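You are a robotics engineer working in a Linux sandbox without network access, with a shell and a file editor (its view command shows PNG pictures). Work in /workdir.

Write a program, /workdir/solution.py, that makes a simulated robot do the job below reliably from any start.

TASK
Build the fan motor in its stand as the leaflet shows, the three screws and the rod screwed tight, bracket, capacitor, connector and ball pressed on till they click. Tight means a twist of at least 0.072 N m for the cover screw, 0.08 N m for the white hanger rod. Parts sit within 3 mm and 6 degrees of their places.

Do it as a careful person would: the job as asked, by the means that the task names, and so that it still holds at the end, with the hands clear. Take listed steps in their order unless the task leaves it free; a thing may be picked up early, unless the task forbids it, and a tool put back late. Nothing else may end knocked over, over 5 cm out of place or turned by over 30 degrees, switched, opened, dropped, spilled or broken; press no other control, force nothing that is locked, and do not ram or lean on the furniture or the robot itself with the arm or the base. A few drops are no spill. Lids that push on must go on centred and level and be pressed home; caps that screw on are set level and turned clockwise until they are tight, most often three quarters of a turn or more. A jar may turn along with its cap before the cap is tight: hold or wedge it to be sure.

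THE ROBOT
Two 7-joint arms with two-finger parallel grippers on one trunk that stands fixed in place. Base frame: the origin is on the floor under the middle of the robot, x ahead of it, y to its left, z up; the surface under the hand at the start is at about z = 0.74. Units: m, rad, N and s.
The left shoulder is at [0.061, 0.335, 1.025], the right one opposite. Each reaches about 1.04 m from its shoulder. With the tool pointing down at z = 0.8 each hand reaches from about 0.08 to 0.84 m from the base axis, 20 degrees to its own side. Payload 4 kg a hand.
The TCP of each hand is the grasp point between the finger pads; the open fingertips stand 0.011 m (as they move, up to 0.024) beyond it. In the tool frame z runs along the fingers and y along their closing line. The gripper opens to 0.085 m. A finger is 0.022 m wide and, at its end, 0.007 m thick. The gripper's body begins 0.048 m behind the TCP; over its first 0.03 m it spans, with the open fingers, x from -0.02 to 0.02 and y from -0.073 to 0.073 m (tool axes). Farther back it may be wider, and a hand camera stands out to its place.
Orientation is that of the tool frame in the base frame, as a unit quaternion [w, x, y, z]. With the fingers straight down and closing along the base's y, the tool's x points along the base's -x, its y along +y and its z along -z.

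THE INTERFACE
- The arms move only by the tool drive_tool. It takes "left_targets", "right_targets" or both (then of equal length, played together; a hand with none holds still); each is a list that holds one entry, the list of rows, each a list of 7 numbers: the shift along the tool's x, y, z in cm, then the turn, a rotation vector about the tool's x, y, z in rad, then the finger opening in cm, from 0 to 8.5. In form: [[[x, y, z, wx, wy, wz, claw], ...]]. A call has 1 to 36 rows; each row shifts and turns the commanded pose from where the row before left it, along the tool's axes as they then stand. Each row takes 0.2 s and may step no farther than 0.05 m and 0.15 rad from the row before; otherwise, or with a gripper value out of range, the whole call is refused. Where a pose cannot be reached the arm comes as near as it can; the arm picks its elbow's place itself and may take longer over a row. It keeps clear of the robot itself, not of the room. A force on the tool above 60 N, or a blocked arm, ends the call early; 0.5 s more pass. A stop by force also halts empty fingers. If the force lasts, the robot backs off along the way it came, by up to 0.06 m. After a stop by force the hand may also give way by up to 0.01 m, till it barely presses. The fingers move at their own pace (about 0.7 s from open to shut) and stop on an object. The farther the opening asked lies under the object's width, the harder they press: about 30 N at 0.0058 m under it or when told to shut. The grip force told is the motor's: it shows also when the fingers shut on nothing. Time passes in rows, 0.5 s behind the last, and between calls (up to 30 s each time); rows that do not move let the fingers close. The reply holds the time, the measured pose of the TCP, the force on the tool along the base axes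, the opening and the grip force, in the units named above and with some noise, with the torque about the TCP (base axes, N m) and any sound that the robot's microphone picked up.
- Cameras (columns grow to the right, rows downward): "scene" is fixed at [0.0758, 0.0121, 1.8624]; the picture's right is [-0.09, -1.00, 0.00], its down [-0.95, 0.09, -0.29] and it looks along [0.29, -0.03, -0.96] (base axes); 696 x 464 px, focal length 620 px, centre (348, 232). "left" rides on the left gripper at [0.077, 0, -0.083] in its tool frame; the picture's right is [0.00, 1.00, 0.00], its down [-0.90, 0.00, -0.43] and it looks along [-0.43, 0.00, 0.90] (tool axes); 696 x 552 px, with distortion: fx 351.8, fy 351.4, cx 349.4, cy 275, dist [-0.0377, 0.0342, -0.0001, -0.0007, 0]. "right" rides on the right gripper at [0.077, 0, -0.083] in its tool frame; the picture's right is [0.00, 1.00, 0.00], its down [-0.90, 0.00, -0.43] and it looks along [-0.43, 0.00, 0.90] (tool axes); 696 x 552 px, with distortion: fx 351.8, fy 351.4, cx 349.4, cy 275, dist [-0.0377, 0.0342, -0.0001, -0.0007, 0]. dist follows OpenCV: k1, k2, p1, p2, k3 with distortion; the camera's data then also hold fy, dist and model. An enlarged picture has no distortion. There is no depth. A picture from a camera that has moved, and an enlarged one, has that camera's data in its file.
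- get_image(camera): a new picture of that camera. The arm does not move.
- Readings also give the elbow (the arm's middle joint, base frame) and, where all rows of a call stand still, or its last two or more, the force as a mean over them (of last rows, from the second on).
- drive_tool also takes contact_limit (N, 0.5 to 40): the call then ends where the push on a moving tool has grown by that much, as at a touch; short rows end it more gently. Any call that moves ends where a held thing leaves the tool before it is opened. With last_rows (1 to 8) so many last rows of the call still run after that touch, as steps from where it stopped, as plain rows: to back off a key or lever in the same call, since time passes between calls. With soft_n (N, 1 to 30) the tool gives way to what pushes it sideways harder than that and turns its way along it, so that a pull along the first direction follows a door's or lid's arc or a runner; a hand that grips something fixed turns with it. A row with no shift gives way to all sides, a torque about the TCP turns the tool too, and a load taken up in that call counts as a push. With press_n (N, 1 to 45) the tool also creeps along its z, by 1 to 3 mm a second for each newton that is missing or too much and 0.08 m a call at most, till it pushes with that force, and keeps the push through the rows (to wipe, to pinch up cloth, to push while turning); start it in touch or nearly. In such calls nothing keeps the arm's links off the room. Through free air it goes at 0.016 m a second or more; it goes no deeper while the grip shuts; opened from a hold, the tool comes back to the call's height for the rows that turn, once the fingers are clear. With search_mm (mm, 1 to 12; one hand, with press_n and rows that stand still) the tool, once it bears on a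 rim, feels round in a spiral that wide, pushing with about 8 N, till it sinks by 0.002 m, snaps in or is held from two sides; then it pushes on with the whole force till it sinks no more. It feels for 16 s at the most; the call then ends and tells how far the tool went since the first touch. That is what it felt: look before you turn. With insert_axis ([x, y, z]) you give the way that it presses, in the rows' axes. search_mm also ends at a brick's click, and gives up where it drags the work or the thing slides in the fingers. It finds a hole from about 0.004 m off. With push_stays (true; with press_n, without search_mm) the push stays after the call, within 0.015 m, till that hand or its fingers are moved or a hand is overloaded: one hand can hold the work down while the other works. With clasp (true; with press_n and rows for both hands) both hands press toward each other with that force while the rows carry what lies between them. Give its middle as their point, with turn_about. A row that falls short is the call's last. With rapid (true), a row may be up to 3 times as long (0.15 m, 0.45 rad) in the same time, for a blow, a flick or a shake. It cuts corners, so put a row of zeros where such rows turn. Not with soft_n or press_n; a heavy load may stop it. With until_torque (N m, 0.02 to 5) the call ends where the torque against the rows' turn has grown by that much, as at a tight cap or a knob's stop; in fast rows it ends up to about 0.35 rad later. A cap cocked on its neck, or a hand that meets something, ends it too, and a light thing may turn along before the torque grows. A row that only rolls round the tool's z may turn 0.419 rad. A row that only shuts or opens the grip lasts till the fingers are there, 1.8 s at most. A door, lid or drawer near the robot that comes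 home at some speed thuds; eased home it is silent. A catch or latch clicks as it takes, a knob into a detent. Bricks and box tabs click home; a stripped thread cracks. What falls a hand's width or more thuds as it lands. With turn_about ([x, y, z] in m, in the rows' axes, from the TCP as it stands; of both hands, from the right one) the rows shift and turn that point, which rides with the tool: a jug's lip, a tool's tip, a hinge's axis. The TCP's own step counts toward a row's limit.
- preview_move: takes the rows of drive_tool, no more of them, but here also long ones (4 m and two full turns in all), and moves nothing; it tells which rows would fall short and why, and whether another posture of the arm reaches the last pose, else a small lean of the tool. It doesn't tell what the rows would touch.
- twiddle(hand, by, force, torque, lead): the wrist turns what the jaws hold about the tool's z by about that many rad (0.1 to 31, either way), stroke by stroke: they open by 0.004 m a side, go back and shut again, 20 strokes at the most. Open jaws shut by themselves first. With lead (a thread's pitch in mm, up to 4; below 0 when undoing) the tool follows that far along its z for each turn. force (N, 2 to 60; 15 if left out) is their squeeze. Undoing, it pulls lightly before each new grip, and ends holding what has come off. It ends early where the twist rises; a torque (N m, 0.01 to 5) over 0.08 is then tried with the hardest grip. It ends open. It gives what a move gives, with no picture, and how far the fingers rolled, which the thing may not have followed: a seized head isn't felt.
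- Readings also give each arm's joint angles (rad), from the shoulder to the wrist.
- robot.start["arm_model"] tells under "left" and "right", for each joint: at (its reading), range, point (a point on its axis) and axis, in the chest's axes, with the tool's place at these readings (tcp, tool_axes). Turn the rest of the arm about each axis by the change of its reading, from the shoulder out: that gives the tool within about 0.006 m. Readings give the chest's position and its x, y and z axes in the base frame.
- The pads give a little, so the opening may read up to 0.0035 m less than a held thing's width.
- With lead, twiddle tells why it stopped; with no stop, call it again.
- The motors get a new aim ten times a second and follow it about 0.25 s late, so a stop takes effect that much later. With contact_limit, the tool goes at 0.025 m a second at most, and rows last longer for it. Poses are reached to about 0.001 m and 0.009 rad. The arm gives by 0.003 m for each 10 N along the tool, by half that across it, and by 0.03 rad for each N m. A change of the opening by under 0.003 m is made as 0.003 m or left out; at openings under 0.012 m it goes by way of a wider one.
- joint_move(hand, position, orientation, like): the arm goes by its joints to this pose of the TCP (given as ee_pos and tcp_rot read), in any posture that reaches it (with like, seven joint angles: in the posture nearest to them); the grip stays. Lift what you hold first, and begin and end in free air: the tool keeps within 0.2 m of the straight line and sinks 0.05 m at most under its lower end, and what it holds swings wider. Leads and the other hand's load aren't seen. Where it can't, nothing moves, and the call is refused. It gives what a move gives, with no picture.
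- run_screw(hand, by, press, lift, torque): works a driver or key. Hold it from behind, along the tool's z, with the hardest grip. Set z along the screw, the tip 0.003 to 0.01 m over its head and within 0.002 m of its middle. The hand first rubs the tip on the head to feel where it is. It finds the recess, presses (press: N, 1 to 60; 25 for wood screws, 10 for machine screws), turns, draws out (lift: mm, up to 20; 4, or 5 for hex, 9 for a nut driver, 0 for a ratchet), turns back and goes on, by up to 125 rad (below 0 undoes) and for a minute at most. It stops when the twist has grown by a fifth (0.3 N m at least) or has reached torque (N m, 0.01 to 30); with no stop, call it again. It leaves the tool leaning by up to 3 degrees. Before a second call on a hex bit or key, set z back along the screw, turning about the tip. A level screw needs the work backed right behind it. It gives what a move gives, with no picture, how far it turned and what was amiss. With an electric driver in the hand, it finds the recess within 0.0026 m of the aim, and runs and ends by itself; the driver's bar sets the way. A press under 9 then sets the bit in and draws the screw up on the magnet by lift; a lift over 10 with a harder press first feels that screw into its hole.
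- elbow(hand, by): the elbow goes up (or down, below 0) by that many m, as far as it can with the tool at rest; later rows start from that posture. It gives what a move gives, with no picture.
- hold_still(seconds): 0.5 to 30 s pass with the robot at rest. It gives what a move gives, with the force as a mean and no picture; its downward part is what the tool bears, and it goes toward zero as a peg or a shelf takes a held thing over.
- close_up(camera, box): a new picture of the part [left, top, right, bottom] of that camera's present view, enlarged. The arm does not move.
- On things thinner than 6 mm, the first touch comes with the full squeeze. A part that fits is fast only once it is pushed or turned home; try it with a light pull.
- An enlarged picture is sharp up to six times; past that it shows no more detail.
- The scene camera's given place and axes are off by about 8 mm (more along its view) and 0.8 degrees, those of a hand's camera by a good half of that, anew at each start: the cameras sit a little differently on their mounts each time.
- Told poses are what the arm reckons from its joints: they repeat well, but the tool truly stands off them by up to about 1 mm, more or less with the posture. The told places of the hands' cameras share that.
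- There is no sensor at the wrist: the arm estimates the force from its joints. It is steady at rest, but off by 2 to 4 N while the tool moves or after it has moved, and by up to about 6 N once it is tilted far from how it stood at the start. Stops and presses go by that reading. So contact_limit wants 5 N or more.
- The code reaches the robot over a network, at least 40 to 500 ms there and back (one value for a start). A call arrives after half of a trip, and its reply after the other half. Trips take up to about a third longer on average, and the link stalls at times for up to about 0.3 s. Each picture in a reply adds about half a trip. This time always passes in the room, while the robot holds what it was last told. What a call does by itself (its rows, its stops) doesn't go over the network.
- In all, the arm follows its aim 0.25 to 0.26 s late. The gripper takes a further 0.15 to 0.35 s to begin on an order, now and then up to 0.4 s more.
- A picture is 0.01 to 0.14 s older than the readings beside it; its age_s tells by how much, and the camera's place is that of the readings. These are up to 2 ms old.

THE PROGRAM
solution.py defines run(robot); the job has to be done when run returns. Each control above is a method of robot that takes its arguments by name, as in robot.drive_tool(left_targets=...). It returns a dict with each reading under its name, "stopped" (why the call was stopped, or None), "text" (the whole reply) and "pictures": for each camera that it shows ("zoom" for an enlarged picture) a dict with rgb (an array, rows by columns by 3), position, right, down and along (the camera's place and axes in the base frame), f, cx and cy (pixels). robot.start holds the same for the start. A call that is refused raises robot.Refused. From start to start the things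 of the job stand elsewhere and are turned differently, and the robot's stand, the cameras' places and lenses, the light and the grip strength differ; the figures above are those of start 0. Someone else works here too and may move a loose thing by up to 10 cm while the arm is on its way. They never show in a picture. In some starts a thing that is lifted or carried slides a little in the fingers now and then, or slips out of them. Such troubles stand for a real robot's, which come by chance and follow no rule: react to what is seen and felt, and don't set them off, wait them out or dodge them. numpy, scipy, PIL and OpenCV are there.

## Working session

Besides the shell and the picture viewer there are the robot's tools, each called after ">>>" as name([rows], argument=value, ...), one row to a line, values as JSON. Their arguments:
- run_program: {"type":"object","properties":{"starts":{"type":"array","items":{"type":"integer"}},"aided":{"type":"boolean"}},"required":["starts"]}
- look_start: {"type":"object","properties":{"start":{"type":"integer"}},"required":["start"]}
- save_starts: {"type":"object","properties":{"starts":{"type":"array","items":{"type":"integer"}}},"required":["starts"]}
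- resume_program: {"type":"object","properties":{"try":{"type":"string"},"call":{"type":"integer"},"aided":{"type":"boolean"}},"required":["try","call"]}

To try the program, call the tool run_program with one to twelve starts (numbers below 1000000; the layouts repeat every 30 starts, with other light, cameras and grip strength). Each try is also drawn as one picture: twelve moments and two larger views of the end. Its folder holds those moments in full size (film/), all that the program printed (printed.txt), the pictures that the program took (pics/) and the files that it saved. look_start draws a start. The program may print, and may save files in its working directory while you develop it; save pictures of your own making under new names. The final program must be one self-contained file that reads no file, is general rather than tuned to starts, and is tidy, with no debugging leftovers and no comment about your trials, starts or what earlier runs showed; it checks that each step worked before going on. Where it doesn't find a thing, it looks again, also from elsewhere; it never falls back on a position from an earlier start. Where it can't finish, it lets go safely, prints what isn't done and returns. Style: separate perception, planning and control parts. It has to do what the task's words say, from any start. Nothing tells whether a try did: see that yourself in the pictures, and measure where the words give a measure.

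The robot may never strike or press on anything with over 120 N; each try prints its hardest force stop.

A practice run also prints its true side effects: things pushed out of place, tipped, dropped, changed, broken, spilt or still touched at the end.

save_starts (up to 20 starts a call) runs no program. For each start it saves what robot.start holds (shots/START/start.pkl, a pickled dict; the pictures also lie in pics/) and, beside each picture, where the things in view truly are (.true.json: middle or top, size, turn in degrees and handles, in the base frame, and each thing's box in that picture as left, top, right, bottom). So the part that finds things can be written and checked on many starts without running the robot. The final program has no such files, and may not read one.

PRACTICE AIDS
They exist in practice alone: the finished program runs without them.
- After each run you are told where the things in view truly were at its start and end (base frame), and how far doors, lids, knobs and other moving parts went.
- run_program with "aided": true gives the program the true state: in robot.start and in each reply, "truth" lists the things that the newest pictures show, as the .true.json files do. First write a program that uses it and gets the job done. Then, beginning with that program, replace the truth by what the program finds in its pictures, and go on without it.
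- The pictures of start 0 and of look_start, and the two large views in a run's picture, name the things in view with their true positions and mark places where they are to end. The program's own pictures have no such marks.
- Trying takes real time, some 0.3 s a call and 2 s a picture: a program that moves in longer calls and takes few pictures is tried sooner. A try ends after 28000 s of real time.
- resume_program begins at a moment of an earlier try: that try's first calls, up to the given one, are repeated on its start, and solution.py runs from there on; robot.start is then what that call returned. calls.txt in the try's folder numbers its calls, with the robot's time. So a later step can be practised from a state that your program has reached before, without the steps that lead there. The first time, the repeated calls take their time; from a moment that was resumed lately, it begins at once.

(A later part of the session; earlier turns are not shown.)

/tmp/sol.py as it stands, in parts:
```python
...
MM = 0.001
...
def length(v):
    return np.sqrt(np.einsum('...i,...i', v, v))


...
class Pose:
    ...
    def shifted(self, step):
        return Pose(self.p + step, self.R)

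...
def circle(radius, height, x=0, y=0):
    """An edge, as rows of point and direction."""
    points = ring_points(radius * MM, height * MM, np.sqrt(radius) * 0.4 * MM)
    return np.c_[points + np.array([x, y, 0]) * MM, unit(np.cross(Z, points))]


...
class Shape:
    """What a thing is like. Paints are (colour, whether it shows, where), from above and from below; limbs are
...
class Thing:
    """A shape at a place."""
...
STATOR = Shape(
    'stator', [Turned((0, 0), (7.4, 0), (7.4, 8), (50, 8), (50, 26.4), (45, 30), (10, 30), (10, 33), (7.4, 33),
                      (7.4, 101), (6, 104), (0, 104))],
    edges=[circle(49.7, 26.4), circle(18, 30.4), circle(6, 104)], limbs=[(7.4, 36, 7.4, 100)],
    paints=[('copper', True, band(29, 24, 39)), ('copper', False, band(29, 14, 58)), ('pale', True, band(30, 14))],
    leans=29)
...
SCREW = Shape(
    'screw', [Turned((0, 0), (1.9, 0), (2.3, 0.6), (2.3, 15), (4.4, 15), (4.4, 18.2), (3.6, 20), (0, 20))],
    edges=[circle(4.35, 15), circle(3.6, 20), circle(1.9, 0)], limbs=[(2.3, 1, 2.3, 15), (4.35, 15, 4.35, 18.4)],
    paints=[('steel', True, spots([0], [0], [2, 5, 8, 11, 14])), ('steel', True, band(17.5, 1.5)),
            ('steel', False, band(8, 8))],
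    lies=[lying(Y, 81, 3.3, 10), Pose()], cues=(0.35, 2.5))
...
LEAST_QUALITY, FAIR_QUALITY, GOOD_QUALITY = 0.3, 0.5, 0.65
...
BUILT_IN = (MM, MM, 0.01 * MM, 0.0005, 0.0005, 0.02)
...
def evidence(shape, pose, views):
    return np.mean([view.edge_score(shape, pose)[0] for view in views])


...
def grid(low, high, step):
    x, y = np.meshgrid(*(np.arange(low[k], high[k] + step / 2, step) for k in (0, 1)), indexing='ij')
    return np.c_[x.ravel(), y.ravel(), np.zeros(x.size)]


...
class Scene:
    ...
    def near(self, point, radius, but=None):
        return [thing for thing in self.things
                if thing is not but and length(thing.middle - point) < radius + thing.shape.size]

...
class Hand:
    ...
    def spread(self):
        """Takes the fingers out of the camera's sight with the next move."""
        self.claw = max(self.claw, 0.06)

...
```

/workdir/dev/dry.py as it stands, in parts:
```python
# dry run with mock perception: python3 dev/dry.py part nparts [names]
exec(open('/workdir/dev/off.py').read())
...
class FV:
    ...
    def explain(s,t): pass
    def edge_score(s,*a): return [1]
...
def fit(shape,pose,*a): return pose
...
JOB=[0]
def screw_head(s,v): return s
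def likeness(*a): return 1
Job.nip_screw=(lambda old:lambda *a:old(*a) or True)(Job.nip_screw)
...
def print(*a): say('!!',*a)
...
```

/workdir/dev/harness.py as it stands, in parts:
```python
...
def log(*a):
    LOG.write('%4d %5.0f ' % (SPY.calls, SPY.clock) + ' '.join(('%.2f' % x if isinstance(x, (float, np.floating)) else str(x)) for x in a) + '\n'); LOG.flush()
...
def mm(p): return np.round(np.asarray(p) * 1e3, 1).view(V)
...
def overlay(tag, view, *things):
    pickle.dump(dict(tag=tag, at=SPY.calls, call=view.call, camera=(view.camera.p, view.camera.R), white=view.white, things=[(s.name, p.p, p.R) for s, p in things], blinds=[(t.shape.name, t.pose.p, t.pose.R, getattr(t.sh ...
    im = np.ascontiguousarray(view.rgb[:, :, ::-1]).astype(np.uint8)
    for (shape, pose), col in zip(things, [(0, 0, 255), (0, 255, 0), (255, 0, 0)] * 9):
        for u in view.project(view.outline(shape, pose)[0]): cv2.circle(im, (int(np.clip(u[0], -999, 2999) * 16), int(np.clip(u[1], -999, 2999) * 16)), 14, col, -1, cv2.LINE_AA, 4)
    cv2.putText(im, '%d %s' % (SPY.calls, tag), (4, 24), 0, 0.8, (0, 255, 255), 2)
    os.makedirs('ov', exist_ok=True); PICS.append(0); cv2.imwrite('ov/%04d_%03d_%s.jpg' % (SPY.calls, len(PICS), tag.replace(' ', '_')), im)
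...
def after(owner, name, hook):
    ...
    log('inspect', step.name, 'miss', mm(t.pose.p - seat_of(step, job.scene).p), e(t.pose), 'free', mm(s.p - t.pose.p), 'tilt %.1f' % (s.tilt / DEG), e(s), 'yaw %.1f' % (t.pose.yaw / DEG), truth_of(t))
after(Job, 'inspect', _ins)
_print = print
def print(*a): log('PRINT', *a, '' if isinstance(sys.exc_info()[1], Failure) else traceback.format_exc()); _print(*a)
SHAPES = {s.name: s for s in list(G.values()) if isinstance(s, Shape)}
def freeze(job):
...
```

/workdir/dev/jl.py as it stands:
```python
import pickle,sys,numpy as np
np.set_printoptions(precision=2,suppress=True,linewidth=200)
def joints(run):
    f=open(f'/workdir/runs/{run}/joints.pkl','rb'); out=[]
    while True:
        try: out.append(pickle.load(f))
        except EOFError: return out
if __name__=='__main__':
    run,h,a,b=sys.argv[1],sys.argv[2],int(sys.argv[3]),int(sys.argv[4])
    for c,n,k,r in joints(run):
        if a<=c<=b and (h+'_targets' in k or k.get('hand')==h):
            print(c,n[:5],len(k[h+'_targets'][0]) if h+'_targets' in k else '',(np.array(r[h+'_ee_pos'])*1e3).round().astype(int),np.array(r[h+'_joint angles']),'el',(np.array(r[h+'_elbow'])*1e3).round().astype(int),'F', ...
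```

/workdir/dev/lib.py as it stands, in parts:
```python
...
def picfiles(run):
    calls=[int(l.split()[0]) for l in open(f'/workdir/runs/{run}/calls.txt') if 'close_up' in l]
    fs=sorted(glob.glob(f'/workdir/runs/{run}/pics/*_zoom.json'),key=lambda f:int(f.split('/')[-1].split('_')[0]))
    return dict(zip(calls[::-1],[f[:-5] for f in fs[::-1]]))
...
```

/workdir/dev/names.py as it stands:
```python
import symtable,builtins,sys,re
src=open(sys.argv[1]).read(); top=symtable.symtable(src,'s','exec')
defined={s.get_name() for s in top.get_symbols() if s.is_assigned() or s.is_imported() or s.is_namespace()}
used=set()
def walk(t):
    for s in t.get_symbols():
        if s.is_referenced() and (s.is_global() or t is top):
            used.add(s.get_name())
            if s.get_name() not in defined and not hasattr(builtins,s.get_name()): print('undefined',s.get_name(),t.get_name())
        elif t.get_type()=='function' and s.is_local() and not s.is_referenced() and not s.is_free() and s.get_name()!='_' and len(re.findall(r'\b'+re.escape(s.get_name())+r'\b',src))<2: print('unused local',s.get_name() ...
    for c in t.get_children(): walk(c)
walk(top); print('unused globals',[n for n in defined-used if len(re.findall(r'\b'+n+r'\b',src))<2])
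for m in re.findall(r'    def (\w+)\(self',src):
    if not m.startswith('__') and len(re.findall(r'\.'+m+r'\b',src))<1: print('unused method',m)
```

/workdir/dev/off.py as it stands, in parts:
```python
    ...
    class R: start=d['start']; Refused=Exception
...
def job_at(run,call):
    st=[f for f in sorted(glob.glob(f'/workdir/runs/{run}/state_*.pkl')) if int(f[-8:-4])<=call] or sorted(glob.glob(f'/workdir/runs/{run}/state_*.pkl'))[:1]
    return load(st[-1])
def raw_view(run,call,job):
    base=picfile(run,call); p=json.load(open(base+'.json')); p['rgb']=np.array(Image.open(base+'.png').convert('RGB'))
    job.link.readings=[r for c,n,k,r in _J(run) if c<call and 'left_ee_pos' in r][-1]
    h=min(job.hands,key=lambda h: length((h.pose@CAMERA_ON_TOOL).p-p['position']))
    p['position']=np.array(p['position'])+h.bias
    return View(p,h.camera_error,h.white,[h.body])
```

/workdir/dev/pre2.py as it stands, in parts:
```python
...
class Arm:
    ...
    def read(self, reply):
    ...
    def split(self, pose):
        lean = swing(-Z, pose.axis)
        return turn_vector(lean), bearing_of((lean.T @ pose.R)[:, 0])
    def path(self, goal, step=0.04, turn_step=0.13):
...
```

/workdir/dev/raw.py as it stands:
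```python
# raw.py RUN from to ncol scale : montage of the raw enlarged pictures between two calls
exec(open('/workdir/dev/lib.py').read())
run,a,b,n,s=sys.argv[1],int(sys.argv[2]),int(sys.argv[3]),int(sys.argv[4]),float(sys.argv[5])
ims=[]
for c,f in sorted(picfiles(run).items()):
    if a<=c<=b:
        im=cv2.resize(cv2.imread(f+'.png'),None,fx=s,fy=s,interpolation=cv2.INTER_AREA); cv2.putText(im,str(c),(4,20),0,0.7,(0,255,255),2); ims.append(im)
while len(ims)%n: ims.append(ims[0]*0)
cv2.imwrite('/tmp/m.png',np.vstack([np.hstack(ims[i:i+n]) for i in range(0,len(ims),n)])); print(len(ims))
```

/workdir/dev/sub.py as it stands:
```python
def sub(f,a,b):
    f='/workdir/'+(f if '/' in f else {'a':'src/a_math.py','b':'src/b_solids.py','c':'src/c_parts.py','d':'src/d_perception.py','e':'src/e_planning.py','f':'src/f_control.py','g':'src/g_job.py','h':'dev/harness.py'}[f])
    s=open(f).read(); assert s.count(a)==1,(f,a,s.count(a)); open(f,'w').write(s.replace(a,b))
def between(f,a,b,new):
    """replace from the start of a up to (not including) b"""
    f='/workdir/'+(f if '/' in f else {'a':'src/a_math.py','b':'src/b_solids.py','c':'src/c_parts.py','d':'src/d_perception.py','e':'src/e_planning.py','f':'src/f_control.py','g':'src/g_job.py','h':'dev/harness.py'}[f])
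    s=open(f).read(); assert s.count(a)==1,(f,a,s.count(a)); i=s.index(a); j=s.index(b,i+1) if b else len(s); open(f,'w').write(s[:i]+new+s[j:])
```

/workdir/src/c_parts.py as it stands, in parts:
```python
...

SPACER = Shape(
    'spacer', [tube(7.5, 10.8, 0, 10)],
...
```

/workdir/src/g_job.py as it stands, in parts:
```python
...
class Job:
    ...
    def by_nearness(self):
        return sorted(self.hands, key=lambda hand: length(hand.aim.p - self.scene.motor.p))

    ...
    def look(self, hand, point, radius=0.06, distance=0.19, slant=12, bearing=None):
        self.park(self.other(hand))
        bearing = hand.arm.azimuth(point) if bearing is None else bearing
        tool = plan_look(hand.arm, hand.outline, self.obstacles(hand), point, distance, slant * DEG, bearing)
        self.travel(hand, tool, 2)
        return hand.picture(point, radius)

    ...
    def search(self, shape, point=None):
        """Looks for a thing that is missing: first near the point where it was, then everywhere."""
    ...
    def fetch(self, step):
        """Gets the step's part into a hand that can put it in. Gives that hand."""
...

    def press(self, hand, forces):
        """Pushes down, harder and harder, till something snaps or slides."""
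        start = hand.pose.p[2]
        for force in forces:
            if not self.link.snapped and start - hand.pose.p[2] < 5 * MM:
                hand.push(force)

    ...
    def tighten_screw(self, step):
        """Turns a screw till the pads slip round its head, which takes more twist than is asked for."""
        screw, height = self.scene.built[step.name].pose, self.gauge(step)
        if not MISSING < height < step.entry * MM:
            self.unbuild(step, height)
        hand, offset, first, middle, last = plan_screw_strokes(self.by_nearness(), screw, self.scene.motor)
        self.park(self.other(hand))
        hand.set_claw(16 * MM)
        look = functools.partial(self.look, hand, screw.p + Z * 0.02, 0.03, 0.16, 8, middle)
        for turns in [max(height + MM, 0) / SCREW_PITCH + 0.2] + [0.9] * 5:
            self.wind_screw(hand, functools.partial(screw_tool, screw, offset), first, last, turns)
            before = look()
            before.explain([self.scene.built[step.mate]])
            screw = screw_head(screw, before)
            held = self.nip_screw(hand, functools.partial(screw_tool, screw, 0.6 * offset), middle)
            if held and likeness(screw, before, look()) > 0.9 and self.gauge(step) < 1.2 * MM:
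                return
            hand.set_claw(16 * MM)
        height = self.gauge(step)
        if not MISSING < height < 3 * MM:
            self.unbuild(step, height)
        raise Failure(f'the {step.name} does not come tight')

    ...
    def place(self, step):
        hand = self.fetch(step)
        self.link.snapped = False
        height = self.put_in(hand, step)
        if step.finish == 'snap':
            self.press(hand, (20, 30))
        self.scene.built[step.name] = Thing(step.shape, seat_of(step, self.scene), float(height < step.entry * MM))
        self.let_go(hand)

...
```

```bash
cd /workdir; python3 - <<'E'
import glob,re,collections
T=collections.defaultdict(list); E=collections.defaultdict(list)
for f in sorted(glob.glob('runs/03[678]_*/log.txt')+glob.glob('runs/041_*/log.txt')):
    L=open(f).read()
    for sec in L.split('===== ')[1:]:
        name=sec.split(' cpu')[0]; n=sec.count('over seat')
        if n>1: T[name].append('%s:%d'%(f.split('/')[1].replace('_start','_'),n))
        m=re.search(r'remeasured .*? \((.*?)\) .*edges \[(.*)\]',sec)
        if m: E[name].append((float(m.group(2)),max(abs(float(x)) for x in m.group(1).split())))
import numpy as np
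for k in E: a=np.array(E[k]); print(k,'edges',np.percentile(a[:,0],[0,10,50]).round(2),'shift',np.percentile(a[:,1],[50,90,100]).round(1),T[k])
E
grep -h "inspect \(rod\|bell\)" runs/041*/log.txt | cut -c12-170
```

```text
lower bearing edges [0.03 0.07 0.09] shift [0.3 0.6 1. ] []
rotor ring edges [0.71 0.81 0.86] shift [0.4 0.7 0.9] []
stator edges [0. 0. 0.] shift [0. 0. 0.] ['038_97:2', '041_152:3']
spacer edges [0.19 0.39 0.66] shift [0.3 0.7 1. ] []
upper bearing edges [0.24 0.42 0.64] shift [0.3 0.8 1.7] []
upper cover edges [0.63 0.68 0.76] shift [0.3 0.5 0.6] []
screw 1 edges [0.3  0.37 0.45] shift [0.6 1.  1.3] []
screw 2 edges [0.21 0.23 0.43] shift [1.1 1.7 2.1] []
screw 3 edges [0.24 0.24 0.25] shift [1.7 2.7 3. ] ['036_45:2', '037_68:4', '041_157:2']
collar edges [0.09 0.5  0.62] shift [0.9 1.2 2. ] ['038_116:2', '041_172:10']
bracket edges [0. 0. 0.] shift [0.  0.  0.3] ['041_172:11']
capacitor edges [0.38 0.41 0.46] shift [0.4 0.9 1.6] ['037_59:4']
connector edges [0.49 0.73 0.8 ] shift [0.5 0.7 1.1] ['041_157:4', '041_164:2']
rod edges [0. 0. 0.] shift [0.1 0.7 1.7] ['036_53:13']
bell edges [0. 0. 0.] shift [0.  0.1 0.9] []
ball edges [0.46 0.52 0.62] shift [0.5 1.  1.4] []
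inspect rod miss (1.3 0.4 -0.0) [0.7, 0.67] free (-0.3 0.1 -1.2) tilt 0.0 [0.71, 0.71] yaw 0.0 truth d(0.4 -1.2 1.3) t0 y-69.0
inspect bell miss (-0.3 -0.3 -0.0) [0.56, 0.5] free (-0.0 -0.5 -0.7) tilt 0.2 [0.52, 0.53] yaw 0.0 truth d(-0.5 -0.9 0.3) t0 y-31.0
inspect rod miss (-0.2 0.7 -0.0) [0.75, 0.65] free (-0.4 0.2 -1.3) tilt 0.1 [0.78, 0.68] yaw -0.1 truth d(-0.3 -1.9 1.5) t0 y-110.0
inspect bell miss (-0.3 0.6 -0.0) [0.56, 0.56] free (1.5 -2.5 0.3) tilt 2.4 [0.55, 0.73] yaw -0.1 truth d(-0.6 -1.3 0.5) t0 y-30.0
inspect rod miss (1.1 0.5 -0.0) [0.79, 0.69] free (-0.2 -0.2 -0.9) tilt 0.0 [0.79, 0.73] yaw -0.2 truth d(1.1 0.4 1.4) t0 y-149.0
inspect bell miss (0.0 0.2 -0.0) [0.65, 0.65] free (-0.1 -0.5 -0.9) tilt 0.3 [0.68, 0.69] yaw -0.2 truth d(1.1 -0.4 0.4) t0 y-150.0
inspect rod miss (0.5 0.1 -0.0) [0.72, 0.71] free (-0.3 0.2 -1.2) tilt 0.1 [0.74, 0.73] yaw 0.2 truth d(0.4 -0.7 0.5) t0 y-149.0
inspect bell miss (0.4 0.3 -0.0) [0.6, 0.62] free (-0.3 -0.3 -0.3) tilt 0.3 [0.61, 0.64] yaw 0.2 truth d(0.9 -0.5 -0.5) t0 y-150.0
inspect rod miss (1.1 0.1 -0.0) [0.79, 0.68] free (-0.2 0.1 -0.9) tilt 0.1 [0.8, 0.72] yaw -0.1 truth d(0.5 1.2 1.5) t0 y-146.0
inspect bell miss (0.4 -0.2 -0.0) [0.42, 0.68] free (-1.4 0.8 -1.5) tilt 0.7 [0.63, 0.64] yaw -0.1 truth d(0.9 1.0 0.5) t0 y-11.0
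inspect rod miss (0.2 -0.5 -0.0) [0.73, 0.58] free (-0.2 -0.1 -0.8) tilt 0.2 [0.75, 0.65] yaw -0.0 truth d(0.1 -0.7 0.9) t0 y-149.0
inspect bell miss (0.2 0.2 -0.0) [0.49, 0.52] free (-2.1 -2.5 0.2) tilt 2.5 [0.48, 0.73] yaw -0.0 truth d(0.4 -0.5 -0.1) t0 y-170.0
inspect rod miss (-0.2 -0.0 -0.0) [0.78, 0.66] free (-0.3 0.1 -0.8) tilt 0.1 [0.78, 0.69] yaw 0.0 truth d(0.3 0.2 1.7) t0 y-110.0
inspect bell miss (-0.6 0.3 -0.0) [0.44, 0.54] free (1.8 -3.0 -0.4) tilt 2.5 [0.47, 0.72] yaw 0.0 truth d(-0.3 0.6 0.7) t0 y-70.0
inspect rod miss (-0.4 -0.4 -0.0) [0.73, 0.67] free (-0.2 -0.2 -1.0) tilt 0.1 [0.76, 0.7] yaw 0.0 truth d(-0.5 -0.4 1.4) t0 y-150.0
inspect bell miss (0.4 0.4 -0.0) [0.56, 0.59] free (-0.2 -0.5 -1.0) tilt 0.2 [0.6, 0.64] yaw 0.0 truth d(-0.1 0.0 0.4) t0 y12.0
inspect rod miss (0.8 0.1 -0.0) [0.77, 0.66] free (-0.2 0.0 0.1) tilt 0.2 [0.77, 0.66] yaw 0.1 truth d(0.9 0.7 1.7) t0 y-106.0
inspect bell miss (0.5 -0.1 -0.0) [0.53, 0.56] free (-0.4 -0.1 0.0) tilt 0.3 [0.53, 0.55] yaw 0.1 truth d(0.6 0.8 0.7) t0 y-70.0
inspect rod miss (1.4 0.6 -0.0) [0.69, 0.68] free (-0.3 0.2 -1.2) tilt 0.1 [0.7, 0.71] yaw 0.1 truth d(0.4 -0.6 1.3) t0 y-108.0
inspect bell miss (-0.3 -0.0 -0.0) [0.47, 0.65] free (-0.3 0.1 -1.2) tilt 0.2 [0.49, 0.67] yaw 0.1 truth d(0.2 -0.7 0.3) t0 y-70.0
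inspect rod miss (-0.6 0.0 -0.0) [0.79, 0.68] free (-0.2 -0.1 -1.1) tilt 0.0 [0.8, 0.73] yaw -0.0 truth d(-0.2 -1.1 1.5) t0 y-150.0
inspect bell miss (0.3 -0.1 -0.0) [0.62, 0.64] free (-0.8 -0.8 -0.7) tilt 0.8 [0.61, 0.66] yaw -0.0 truth d(-0.8 -1.1 0.5) t0 y-150.0
inspect rod miss (-0.9 -2.1 -0.0) [0.63, 0.64] free (-0.3 -0.2 -1.3) tilt 0.1 [0.71, 0.68] yaw 0.0 truth d(0.5 0.5 1.4) t0 y-149.0
inspect bell miss (-0.2 0.3 -0.0) [0.5, 0.59] free (-0.2 -0.4 -0.8) tilt 0.2 [0.53, 0.62] yaw 0.0 truth d(0.3 0.8 0.4) t0 y-150.0
```

```bash
cd /workdir; python3 - <<'E'
import sys; sys.path.insert(0,'dev')
from sub import *
sub('c','''SPACER = Shape(''','''SHAFT = Shape('shaft', STATOR.solids, edges=[circle(6, 104)], limbs=[(7.4, 70, 7.4, 100)])

SPACER = Shape(''')
between('d','def screw_head(','def likeness(','''def moved_aside(shape, pose, views, reach, step):
    """Where a part of the motor is that may be off sideways by up to the reach."""
    shifts = grid(-reach * np.ones(2), reach * np.ones(2), step)
    scores = sum(view.edge_score(shape, pose, shifts, 0.6 * step) for view in views)
    return fit(shape, pose.shifted(shifts[scores.argmax()]), views, 2 * step, BUILT_IN)


''')
sub('g','screw = screw_head(screw, before)','screw = moved_aside(SCREW, screw, [before], 2.5 * MM, 0.25 * MM)')
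sub('g','''    def press(self, hand, forces):''','''    def follow_shaft(self):
        """The shaft leans this way and that as parts go on. Finds its tip anew if it has moved far."""
        stator, hand = self.scene.built['stator'], self.by_nearness()[0]
        hand.spread()
        views = [self.look(hand, stator.pose @ (Z * 0.085), slant=slant) for slant in (12, 32)]
        for view in views:
            view.explain(self.scene.near(stator.middle, 0.1, but=stator))
        pose = moved_aside(SHAFT, stator.pose, views, 6 * MM, 0.4 * MM)
        if length(pose.p - stator.pose.p) > 1.5 * MM and evidence(SHAFT, pose, views) > FAIR_QUALITY:
            self.scene.built['stator'] = Thing(STATOR, pose)

    def press(self, hand, forces):''')
sub('g','''        hand = self.fetch(step)
        self.link.snapped = False''','''        if step.mate == 'stator':
            self.follow_shaft()
        hand = self.fetch(step)
        self.link.snapped = False''')
sub('dev/dry.py','def screw_head(s,v): return s','def moved_aside(sh,p,*a): return p')
sub('h',"after(Job, 'inspect', _ins)","""after(Job, 'inspect', _ins)
def _ma(r, shape, pose, views, *a):
    if shape is SHAFT: log('shaft', mm(r.p - pose.p), [round(float(v.edge_score(shape, r)[0]), 2) for v in views]); [overlay('shaft', v, (shape, r)) for v in views]
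after(G, 'moved_aside', _ma)""")
E
cat > /tmp/t16.py <<'E'
exec(open('/workdir/dev/off.py').read())
import re
cv2.setNumThreads(1); R={}
for n,f in enumerate(sorted(glob.glob('/workdir/runs/0[34][178]_*/log.txt'))):
    run=f.split('/')[-2]
    if n%2!=int(sys.argv[1]) or run[:3]=='031': continue
    L=open(f).read(); out=[]
    S={m.group(2).strip():int(m.group(1)) for m in re.finditer(r'^ *(\d+) +\d+ ===== (.*) cpu',L,re.M)}
    for name,nxt in ('stator','spacer'),('spacer','upper bearing'),('upper cover','screw 1'),('collar','bracket'),('connector','rod'):
        if nxt not in S: continue
        c=[int(m.group(1)) for m in re.finditer(r'^ *(\d+) +\d+ inspect '+name,L,re.M)][-1]
        job=job_at(run,S[nxt]); cs=[k for k in sorted(picfiles(run)) if k<=c][-2:]; V=[raw_view(run,k,job) for k in cs]
        st=job.scene.built['stator']
        for v in V: v.explain(job.scene.near(st.middle,.1,but=st))
        p=moved_aside(SHAFT,st.pose,V,6*MM,.4*MM); R.setdefault(name,[]).append((length(p.p-st.pose.p)*1e3,evidence(SHAFT,p,V)))
        if R[name][-1][0]>1.3: print(run,name,(p.p-st.pose.p)*1e3,R[name][-1][1])
for k,v in R.items(): v=np.array(v); print(k,np.percentile(v[:,0],[50,90,100]),np.percentile(v[:,1],[0,10,50]))
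E
(python3 /tmp/t16.py 0 > /tmp/o0.txt 2>&1 &); python3 /tmp/t16.py 1 > /tmp/o1.txt 2>&1; sleep 5; cat /tmp/o0.txt /tmp/o1.txt
```

```text
stator [0.06 0.26 0.39] [0.74 0.74 0.78]
spacer [0.21 0.75 1.11] [0.52 0.55 0.61]
upper cover [0.3  0.98 1.29] [0.69 0.71 0.78]
collar [0.36 0.47 0.78] [0.53 0.57 0.74]
connector [0.71 1.02 1.11] [0.65 0.74 0.79]
041_start172 collar [-1.74 -2.39  0.  ] 0.7010118761152087
041_start172 connector [-0.91 -2.07 -0.  ] 0.7799189346605708
stator [0.1  0.22 0.29] [0.7  0.77 0.79]
spacer [0.41 0.84 1.14] [0.52 0.53 0.6 ]
upper cover [0.31 0.67 0.9 ] [0.68 0.72 0.77]
collar [0.3  0.69 2.95] [0.59 0.63 0.73]
connector [0.61 1.05 2.26] [0.75 0.77 0.79]
```

```bash
cd /workdir; sed -i 's/evidence(SHAFT, pose, views) > FAIR_QUALITY/evidence(SHAFT, pose, views) > LEAST_QUALITY/' src/g_job.py; awk '/===== connector/,/===== rod/' runs/041_start157/log.txt | grep -v "recognised 0\|sank\|hover\|elbow" | cut -c1-190;  awk '/===== stator/,/===== spacer/' runs/041_start152/log.txt | grep -v "recognised 0\|sank\|hover\|elbow" | cut -c1-190; awk '/===== capac/,/===== conn/' runs/041_start154/log.txt | grep "grasp\|sank\|PRINT\|picked" | cut -c1-150 | head -20; python3 dev/raw.py 041_start154 735 745 3 0.6
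```

```text
 843  2054 ===== connector cpu 122 07:01
 851  2071 examined right connector q 0.90 (532.7 -254.9 757.5) tilt 0.0 yaw 119.0 moved (0.4 -0.4 -0.0) truth d(0.7 1.1 0.5) t0 y29.0
 851  2071 grasp work right in footing (0.0 0.0 32.0) lean 0 tilt 0 roll 20 open 42.00
 858  2085 picked opening 27.90 in hand (-0.3 0.0 31.4) grip 31.20
 867  2106   regard connector shift (0.4 0.3 0.0) turn 0.0 edges [0.73, 0.21] spot (-0.5 0.2 0.7) (0.0 0.6 0.1) q 0.73 eye -177 truth d(-0.1 0.1 2.5) t0 y-90.0
 867  2106   remeasured bracket (-0.2 -0.0 0.0) tilt 0.0 yaw -0.9 edges [0.77]
 870  2112   over seat 7.50
 877  2127   regard connector shift (-1.1 0.0 1.4) turn 0.0 edges [0.79, 0.68] spot (-1.1 0.1 1.5) (-0.1 0.6 -0.1) q 0.73 eye -177 truth d(-0.1 1.4 1.0) t0 y-91.0
 877  2127   remeasured bracket (0.1 0.1 0.0) tilt 0.0 yaw -0.8 edges [0.78]
 880  2133   over seat 5.00
 887  2148   regard connector shift (-0.2 0.2 -0.0) turn 0.0 edges [0.79, 0.64] spot (-0.0 0.1 -0.1) (-0.1 0.6 -0.1) q 0.75 eye -161 truth d(-0.3 1.6 0.9) t0 y-91.0
 887  2148   remeasured bracket (-0.0 0.2 0.0) tilt 0.0 yaw -1.0 edges [0.76]
 890  2154   over seat 5.70
 897  2169   regard connector shift (0.3 -0.2 -0.0) turn 0.0 edges [0.79, 0.67] spot (0.5 -0.2 -0.1) (-0.1 0.7 -0.1) q 0.74 eye -161 truth d(-0.3 1.4 0.6) t0 y-91.0
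 897  2169   remeasured bracket (0.2 -0.1 0.0) tilt 0.0 yaw -0.9 edges [0.79]
 901  2177   over seat 1.50
 902  2180 !! drive_tool ['heard: snap']
 903  2181   pushed 20 0 (468.2 132.1 868.7) F [ 0.9 -1.5  6.2] True
 911  2197 inspect connector miss (0.5 -0.5 0.0) [0.92, 0.8] free (0.2 0.4 0.4) tilt 1.2 [0.92, 0.81] yaw -1.0 truth d(0.5 1.0 0.5) t0 y-91.0
 911  2197 ===== rod cpu 126 07:02
 135   290 ===== stator cpu 63 06:30
 143   302 examined left stator q 0.66 (733.1 474.0 797.2) tilt 29.1 yaw 0.2 moved (-0.1 0.3 0.4) truth d(0.1 -1.0 1.2) t29 y114.0
 143   302 grasp work left in footing (-10.0 0.0 83.4) lean 30 tilt 3 roll -11 open 28.80
 150   320 picked opening 14.50 in hand (-32.3 0.0 76.3) grip 35.20
 160   340   regard stator shift (0.1 0.8 1.4) turn 8.9 edges [0.89, 0.8] spot (0.2 1.0 1.2) (-0.3 8.9 -0.1) q 0.80 eye -150 truth d(-0.4 -2.1 0.2) t9 y162.0
 160   340   remeasured lower bearing (0.0 0.0 0.0) tilt 0.0 yaw -0.1 edges [0.0]
 165   353   pushed 8 (V([1.5, 0. , 0. ]), V([0., 0., 0.])) (562.7 102.9 850.8) F [ 1.2  2.  -8.3] False
 167   358   pushed 8 (V([2.5, 0. , 0. ]), V([0., 0., 0.])) (563.0 103.1 848.4) F [ 1.5  0.5 -6.7] False
 167   358   over seat 3.20
 174   373   regard stator shift (-1.5 -0.1 3.5) turn -0.7 edges [0.89, 0.74] spot (-1.0 -0.1 3.6) (0.1 -0.7 0.0) q 0.78 eye -151 truth d(-0.9 -2.0 0.5) t1 y163.0
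 174   373   remeasured lower bearing (0.0 0.0 0.0) tilt 0.0 yaw -0.1 edges [0.0]
 179   384   pushed 8 (V([1.5, 0. , 0. ]), V([0., 0., 0.])) (562.3 102.5 852.9) F [ 0.9  1.6 -5.5] False
 181   389   pushed 8 (V([2.5, 0. , 0. ]), V([0., 0., 0.])) (562.2 103.0 853.1) F [-0.9  2.3 -6.8] False
 181   389   over seat 4.10
 188   403   regard stator shift (-1.5 0.0 3.9) turn 0.0 edges [0.87, 0.74] spot (-1.4 -0.3 4.0) (0.1 0.0 0.0) q 0.81 eye -151 truth d(-0.7 -1.8 0.4) t0 y164.0
 188   403   remeasured lower bearing (0.0 0.0 0.0) tilt 0.0 yaw -0.1 edges [0.0]
 191   408   over seat -0.30
 199   421 inspect stator miss (0.6 0.1 -0.0) [0.95, 0.82] free (0.0 -0.0 -0.1) tilt 0.1 [0.95, 0.82] yaw -0.1 truth d(0.1 -1.7 0.5) t0 y164.0
 199   421 ===== spacer cpu 68 06:32
 717  1437 grasp right left in footing (0.0 -19.4 27.4) lean 45 tilt 45 roll -84 open 48.00
 740  1508 grasp right left in footing (-0.0 -19.4 27.4) lean 45 tilt 45 roll -84 open 48.00
 745  1544   sank left left 4.10 at (414.5 -241.6 779.9) F [0.4 0.4 2.5]
 746  1545 PRINT capacitor: the fingers met something at the capacitor 
 769  1583 grasp right left in footing (0.0 -19.4 27.4) lean 45 tilt 45 roll -84 open 48.00
 791  1622 grasp right left in footing (0.0 -19.4 27.4) lean 45 tilt 45 roll -84 open 48.00
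 797  1659   sank left left 4.10 at (415.0 -241.9 779.9) F [ 1.  -0.4  3.5]
 798  1660 PRINT capacitor: the fingers met something at the capacitor 
 820  1696 grasp shift right in footing (-0.0 -0.0 26.6) lean 0 tilt 0 roll -46 open 40.00
 825  1720   sank right left 0.20 at (401.9 -257.3 775.2) F [ 0.1 -1.1  2.9]
 827  1724 picked opening 25.90 in hand (0.1 13.0 18.8) grip 36.40
 832  1733   sank right left 12.00 at (443.7 -283.2 775.2) F [ 0.3 -0.7  3.5]
 854  1765 grasp right right in footing (-0.0 -16.9 27.6) lean 35 tilt 35 roll 98 open 48.00
 859  1801   sank right left -0.40 at (431.9 -270.9 775.6) F [0.4 0.9 1.9]
 861  1804 picked opening 33.80 in hand (-13.5 -0.0 33.1) grip 36.00
 866  1818   sank right left 11.90 at (409.6 177.3 778.4) F [-0.4  1.8  2.4]
 892  1861 grasp work left in footing (0.0 0.0 33.0) lean 0 tilt 0 roll 23 open 48.00
 898  1873   sank left left -0.20 at (429.7 177.3 781.2) F [-0.3  0.6 -2.3]
 900  1876 picked opening 33.80 in hand (-0.3 0.0 32.9) grip 35.90
 913  1900   sank left left 9.30 at (419.3 34.4 869.6) F [ 0.4  0.3 -0.9]
3
```

View /tmp/m.png

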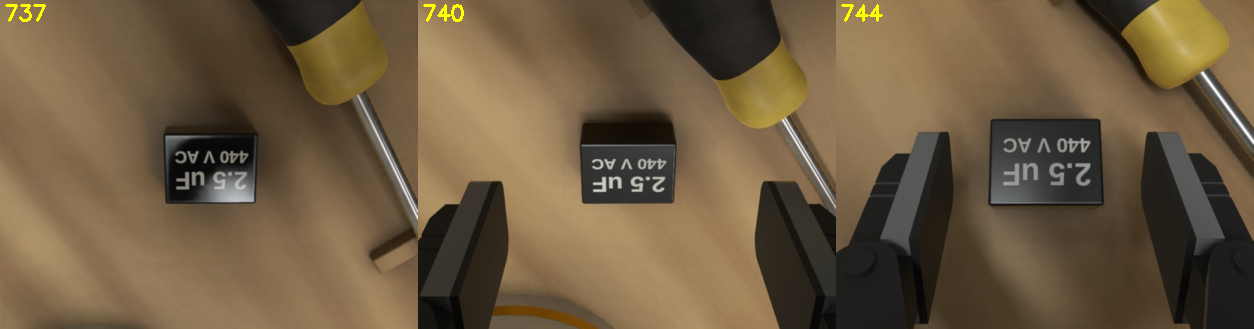

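```bash
cd /workdir; cat src/*.py > /tmp/sol.py; python3 dev/names.py /tmp/sol.py; awk 'length>120' /tmp/sol.py; wc -l /tmp/sol.py; timeout 400 python3 dev/dry.py 0 1 020_start1 | tail -15
```

```text
unused globals ['run']
2713 /tmp/sol.py
020_start1 44s rows 6041 screw:shift l l0 o14; screw:shift l l0 o14; screw:shift l l0 o14; capacitor:right r l35 o14;
bearing hidden 0.00/0.00 angle 94/94 | rotor ring hidden 0.17/0.17 angle 91/91 | stator hidden 0.06/0.06 angle 90/90 | spacer hidden 0.00/0.00 angle 95/95 | upper cover hidden 0.10/0.10 angle 74/74 | screw hidden 0.15/0.16 angle 93/93 | collar hidden 0.00/0.00 angle 95/95 | bracket hidden 0.22/0.22 angle 92/92 | capacitor hidden 0.03/0.03 angle 114/114 | connector hidden 0.13/0.13 angle 102/102 | rod hidden 0.33/0.33 angle 55/55 | bell hidden 0.35/0.35 angle 57/57 | ball hidden 0.16/0.16 angle 107/107 | 
```

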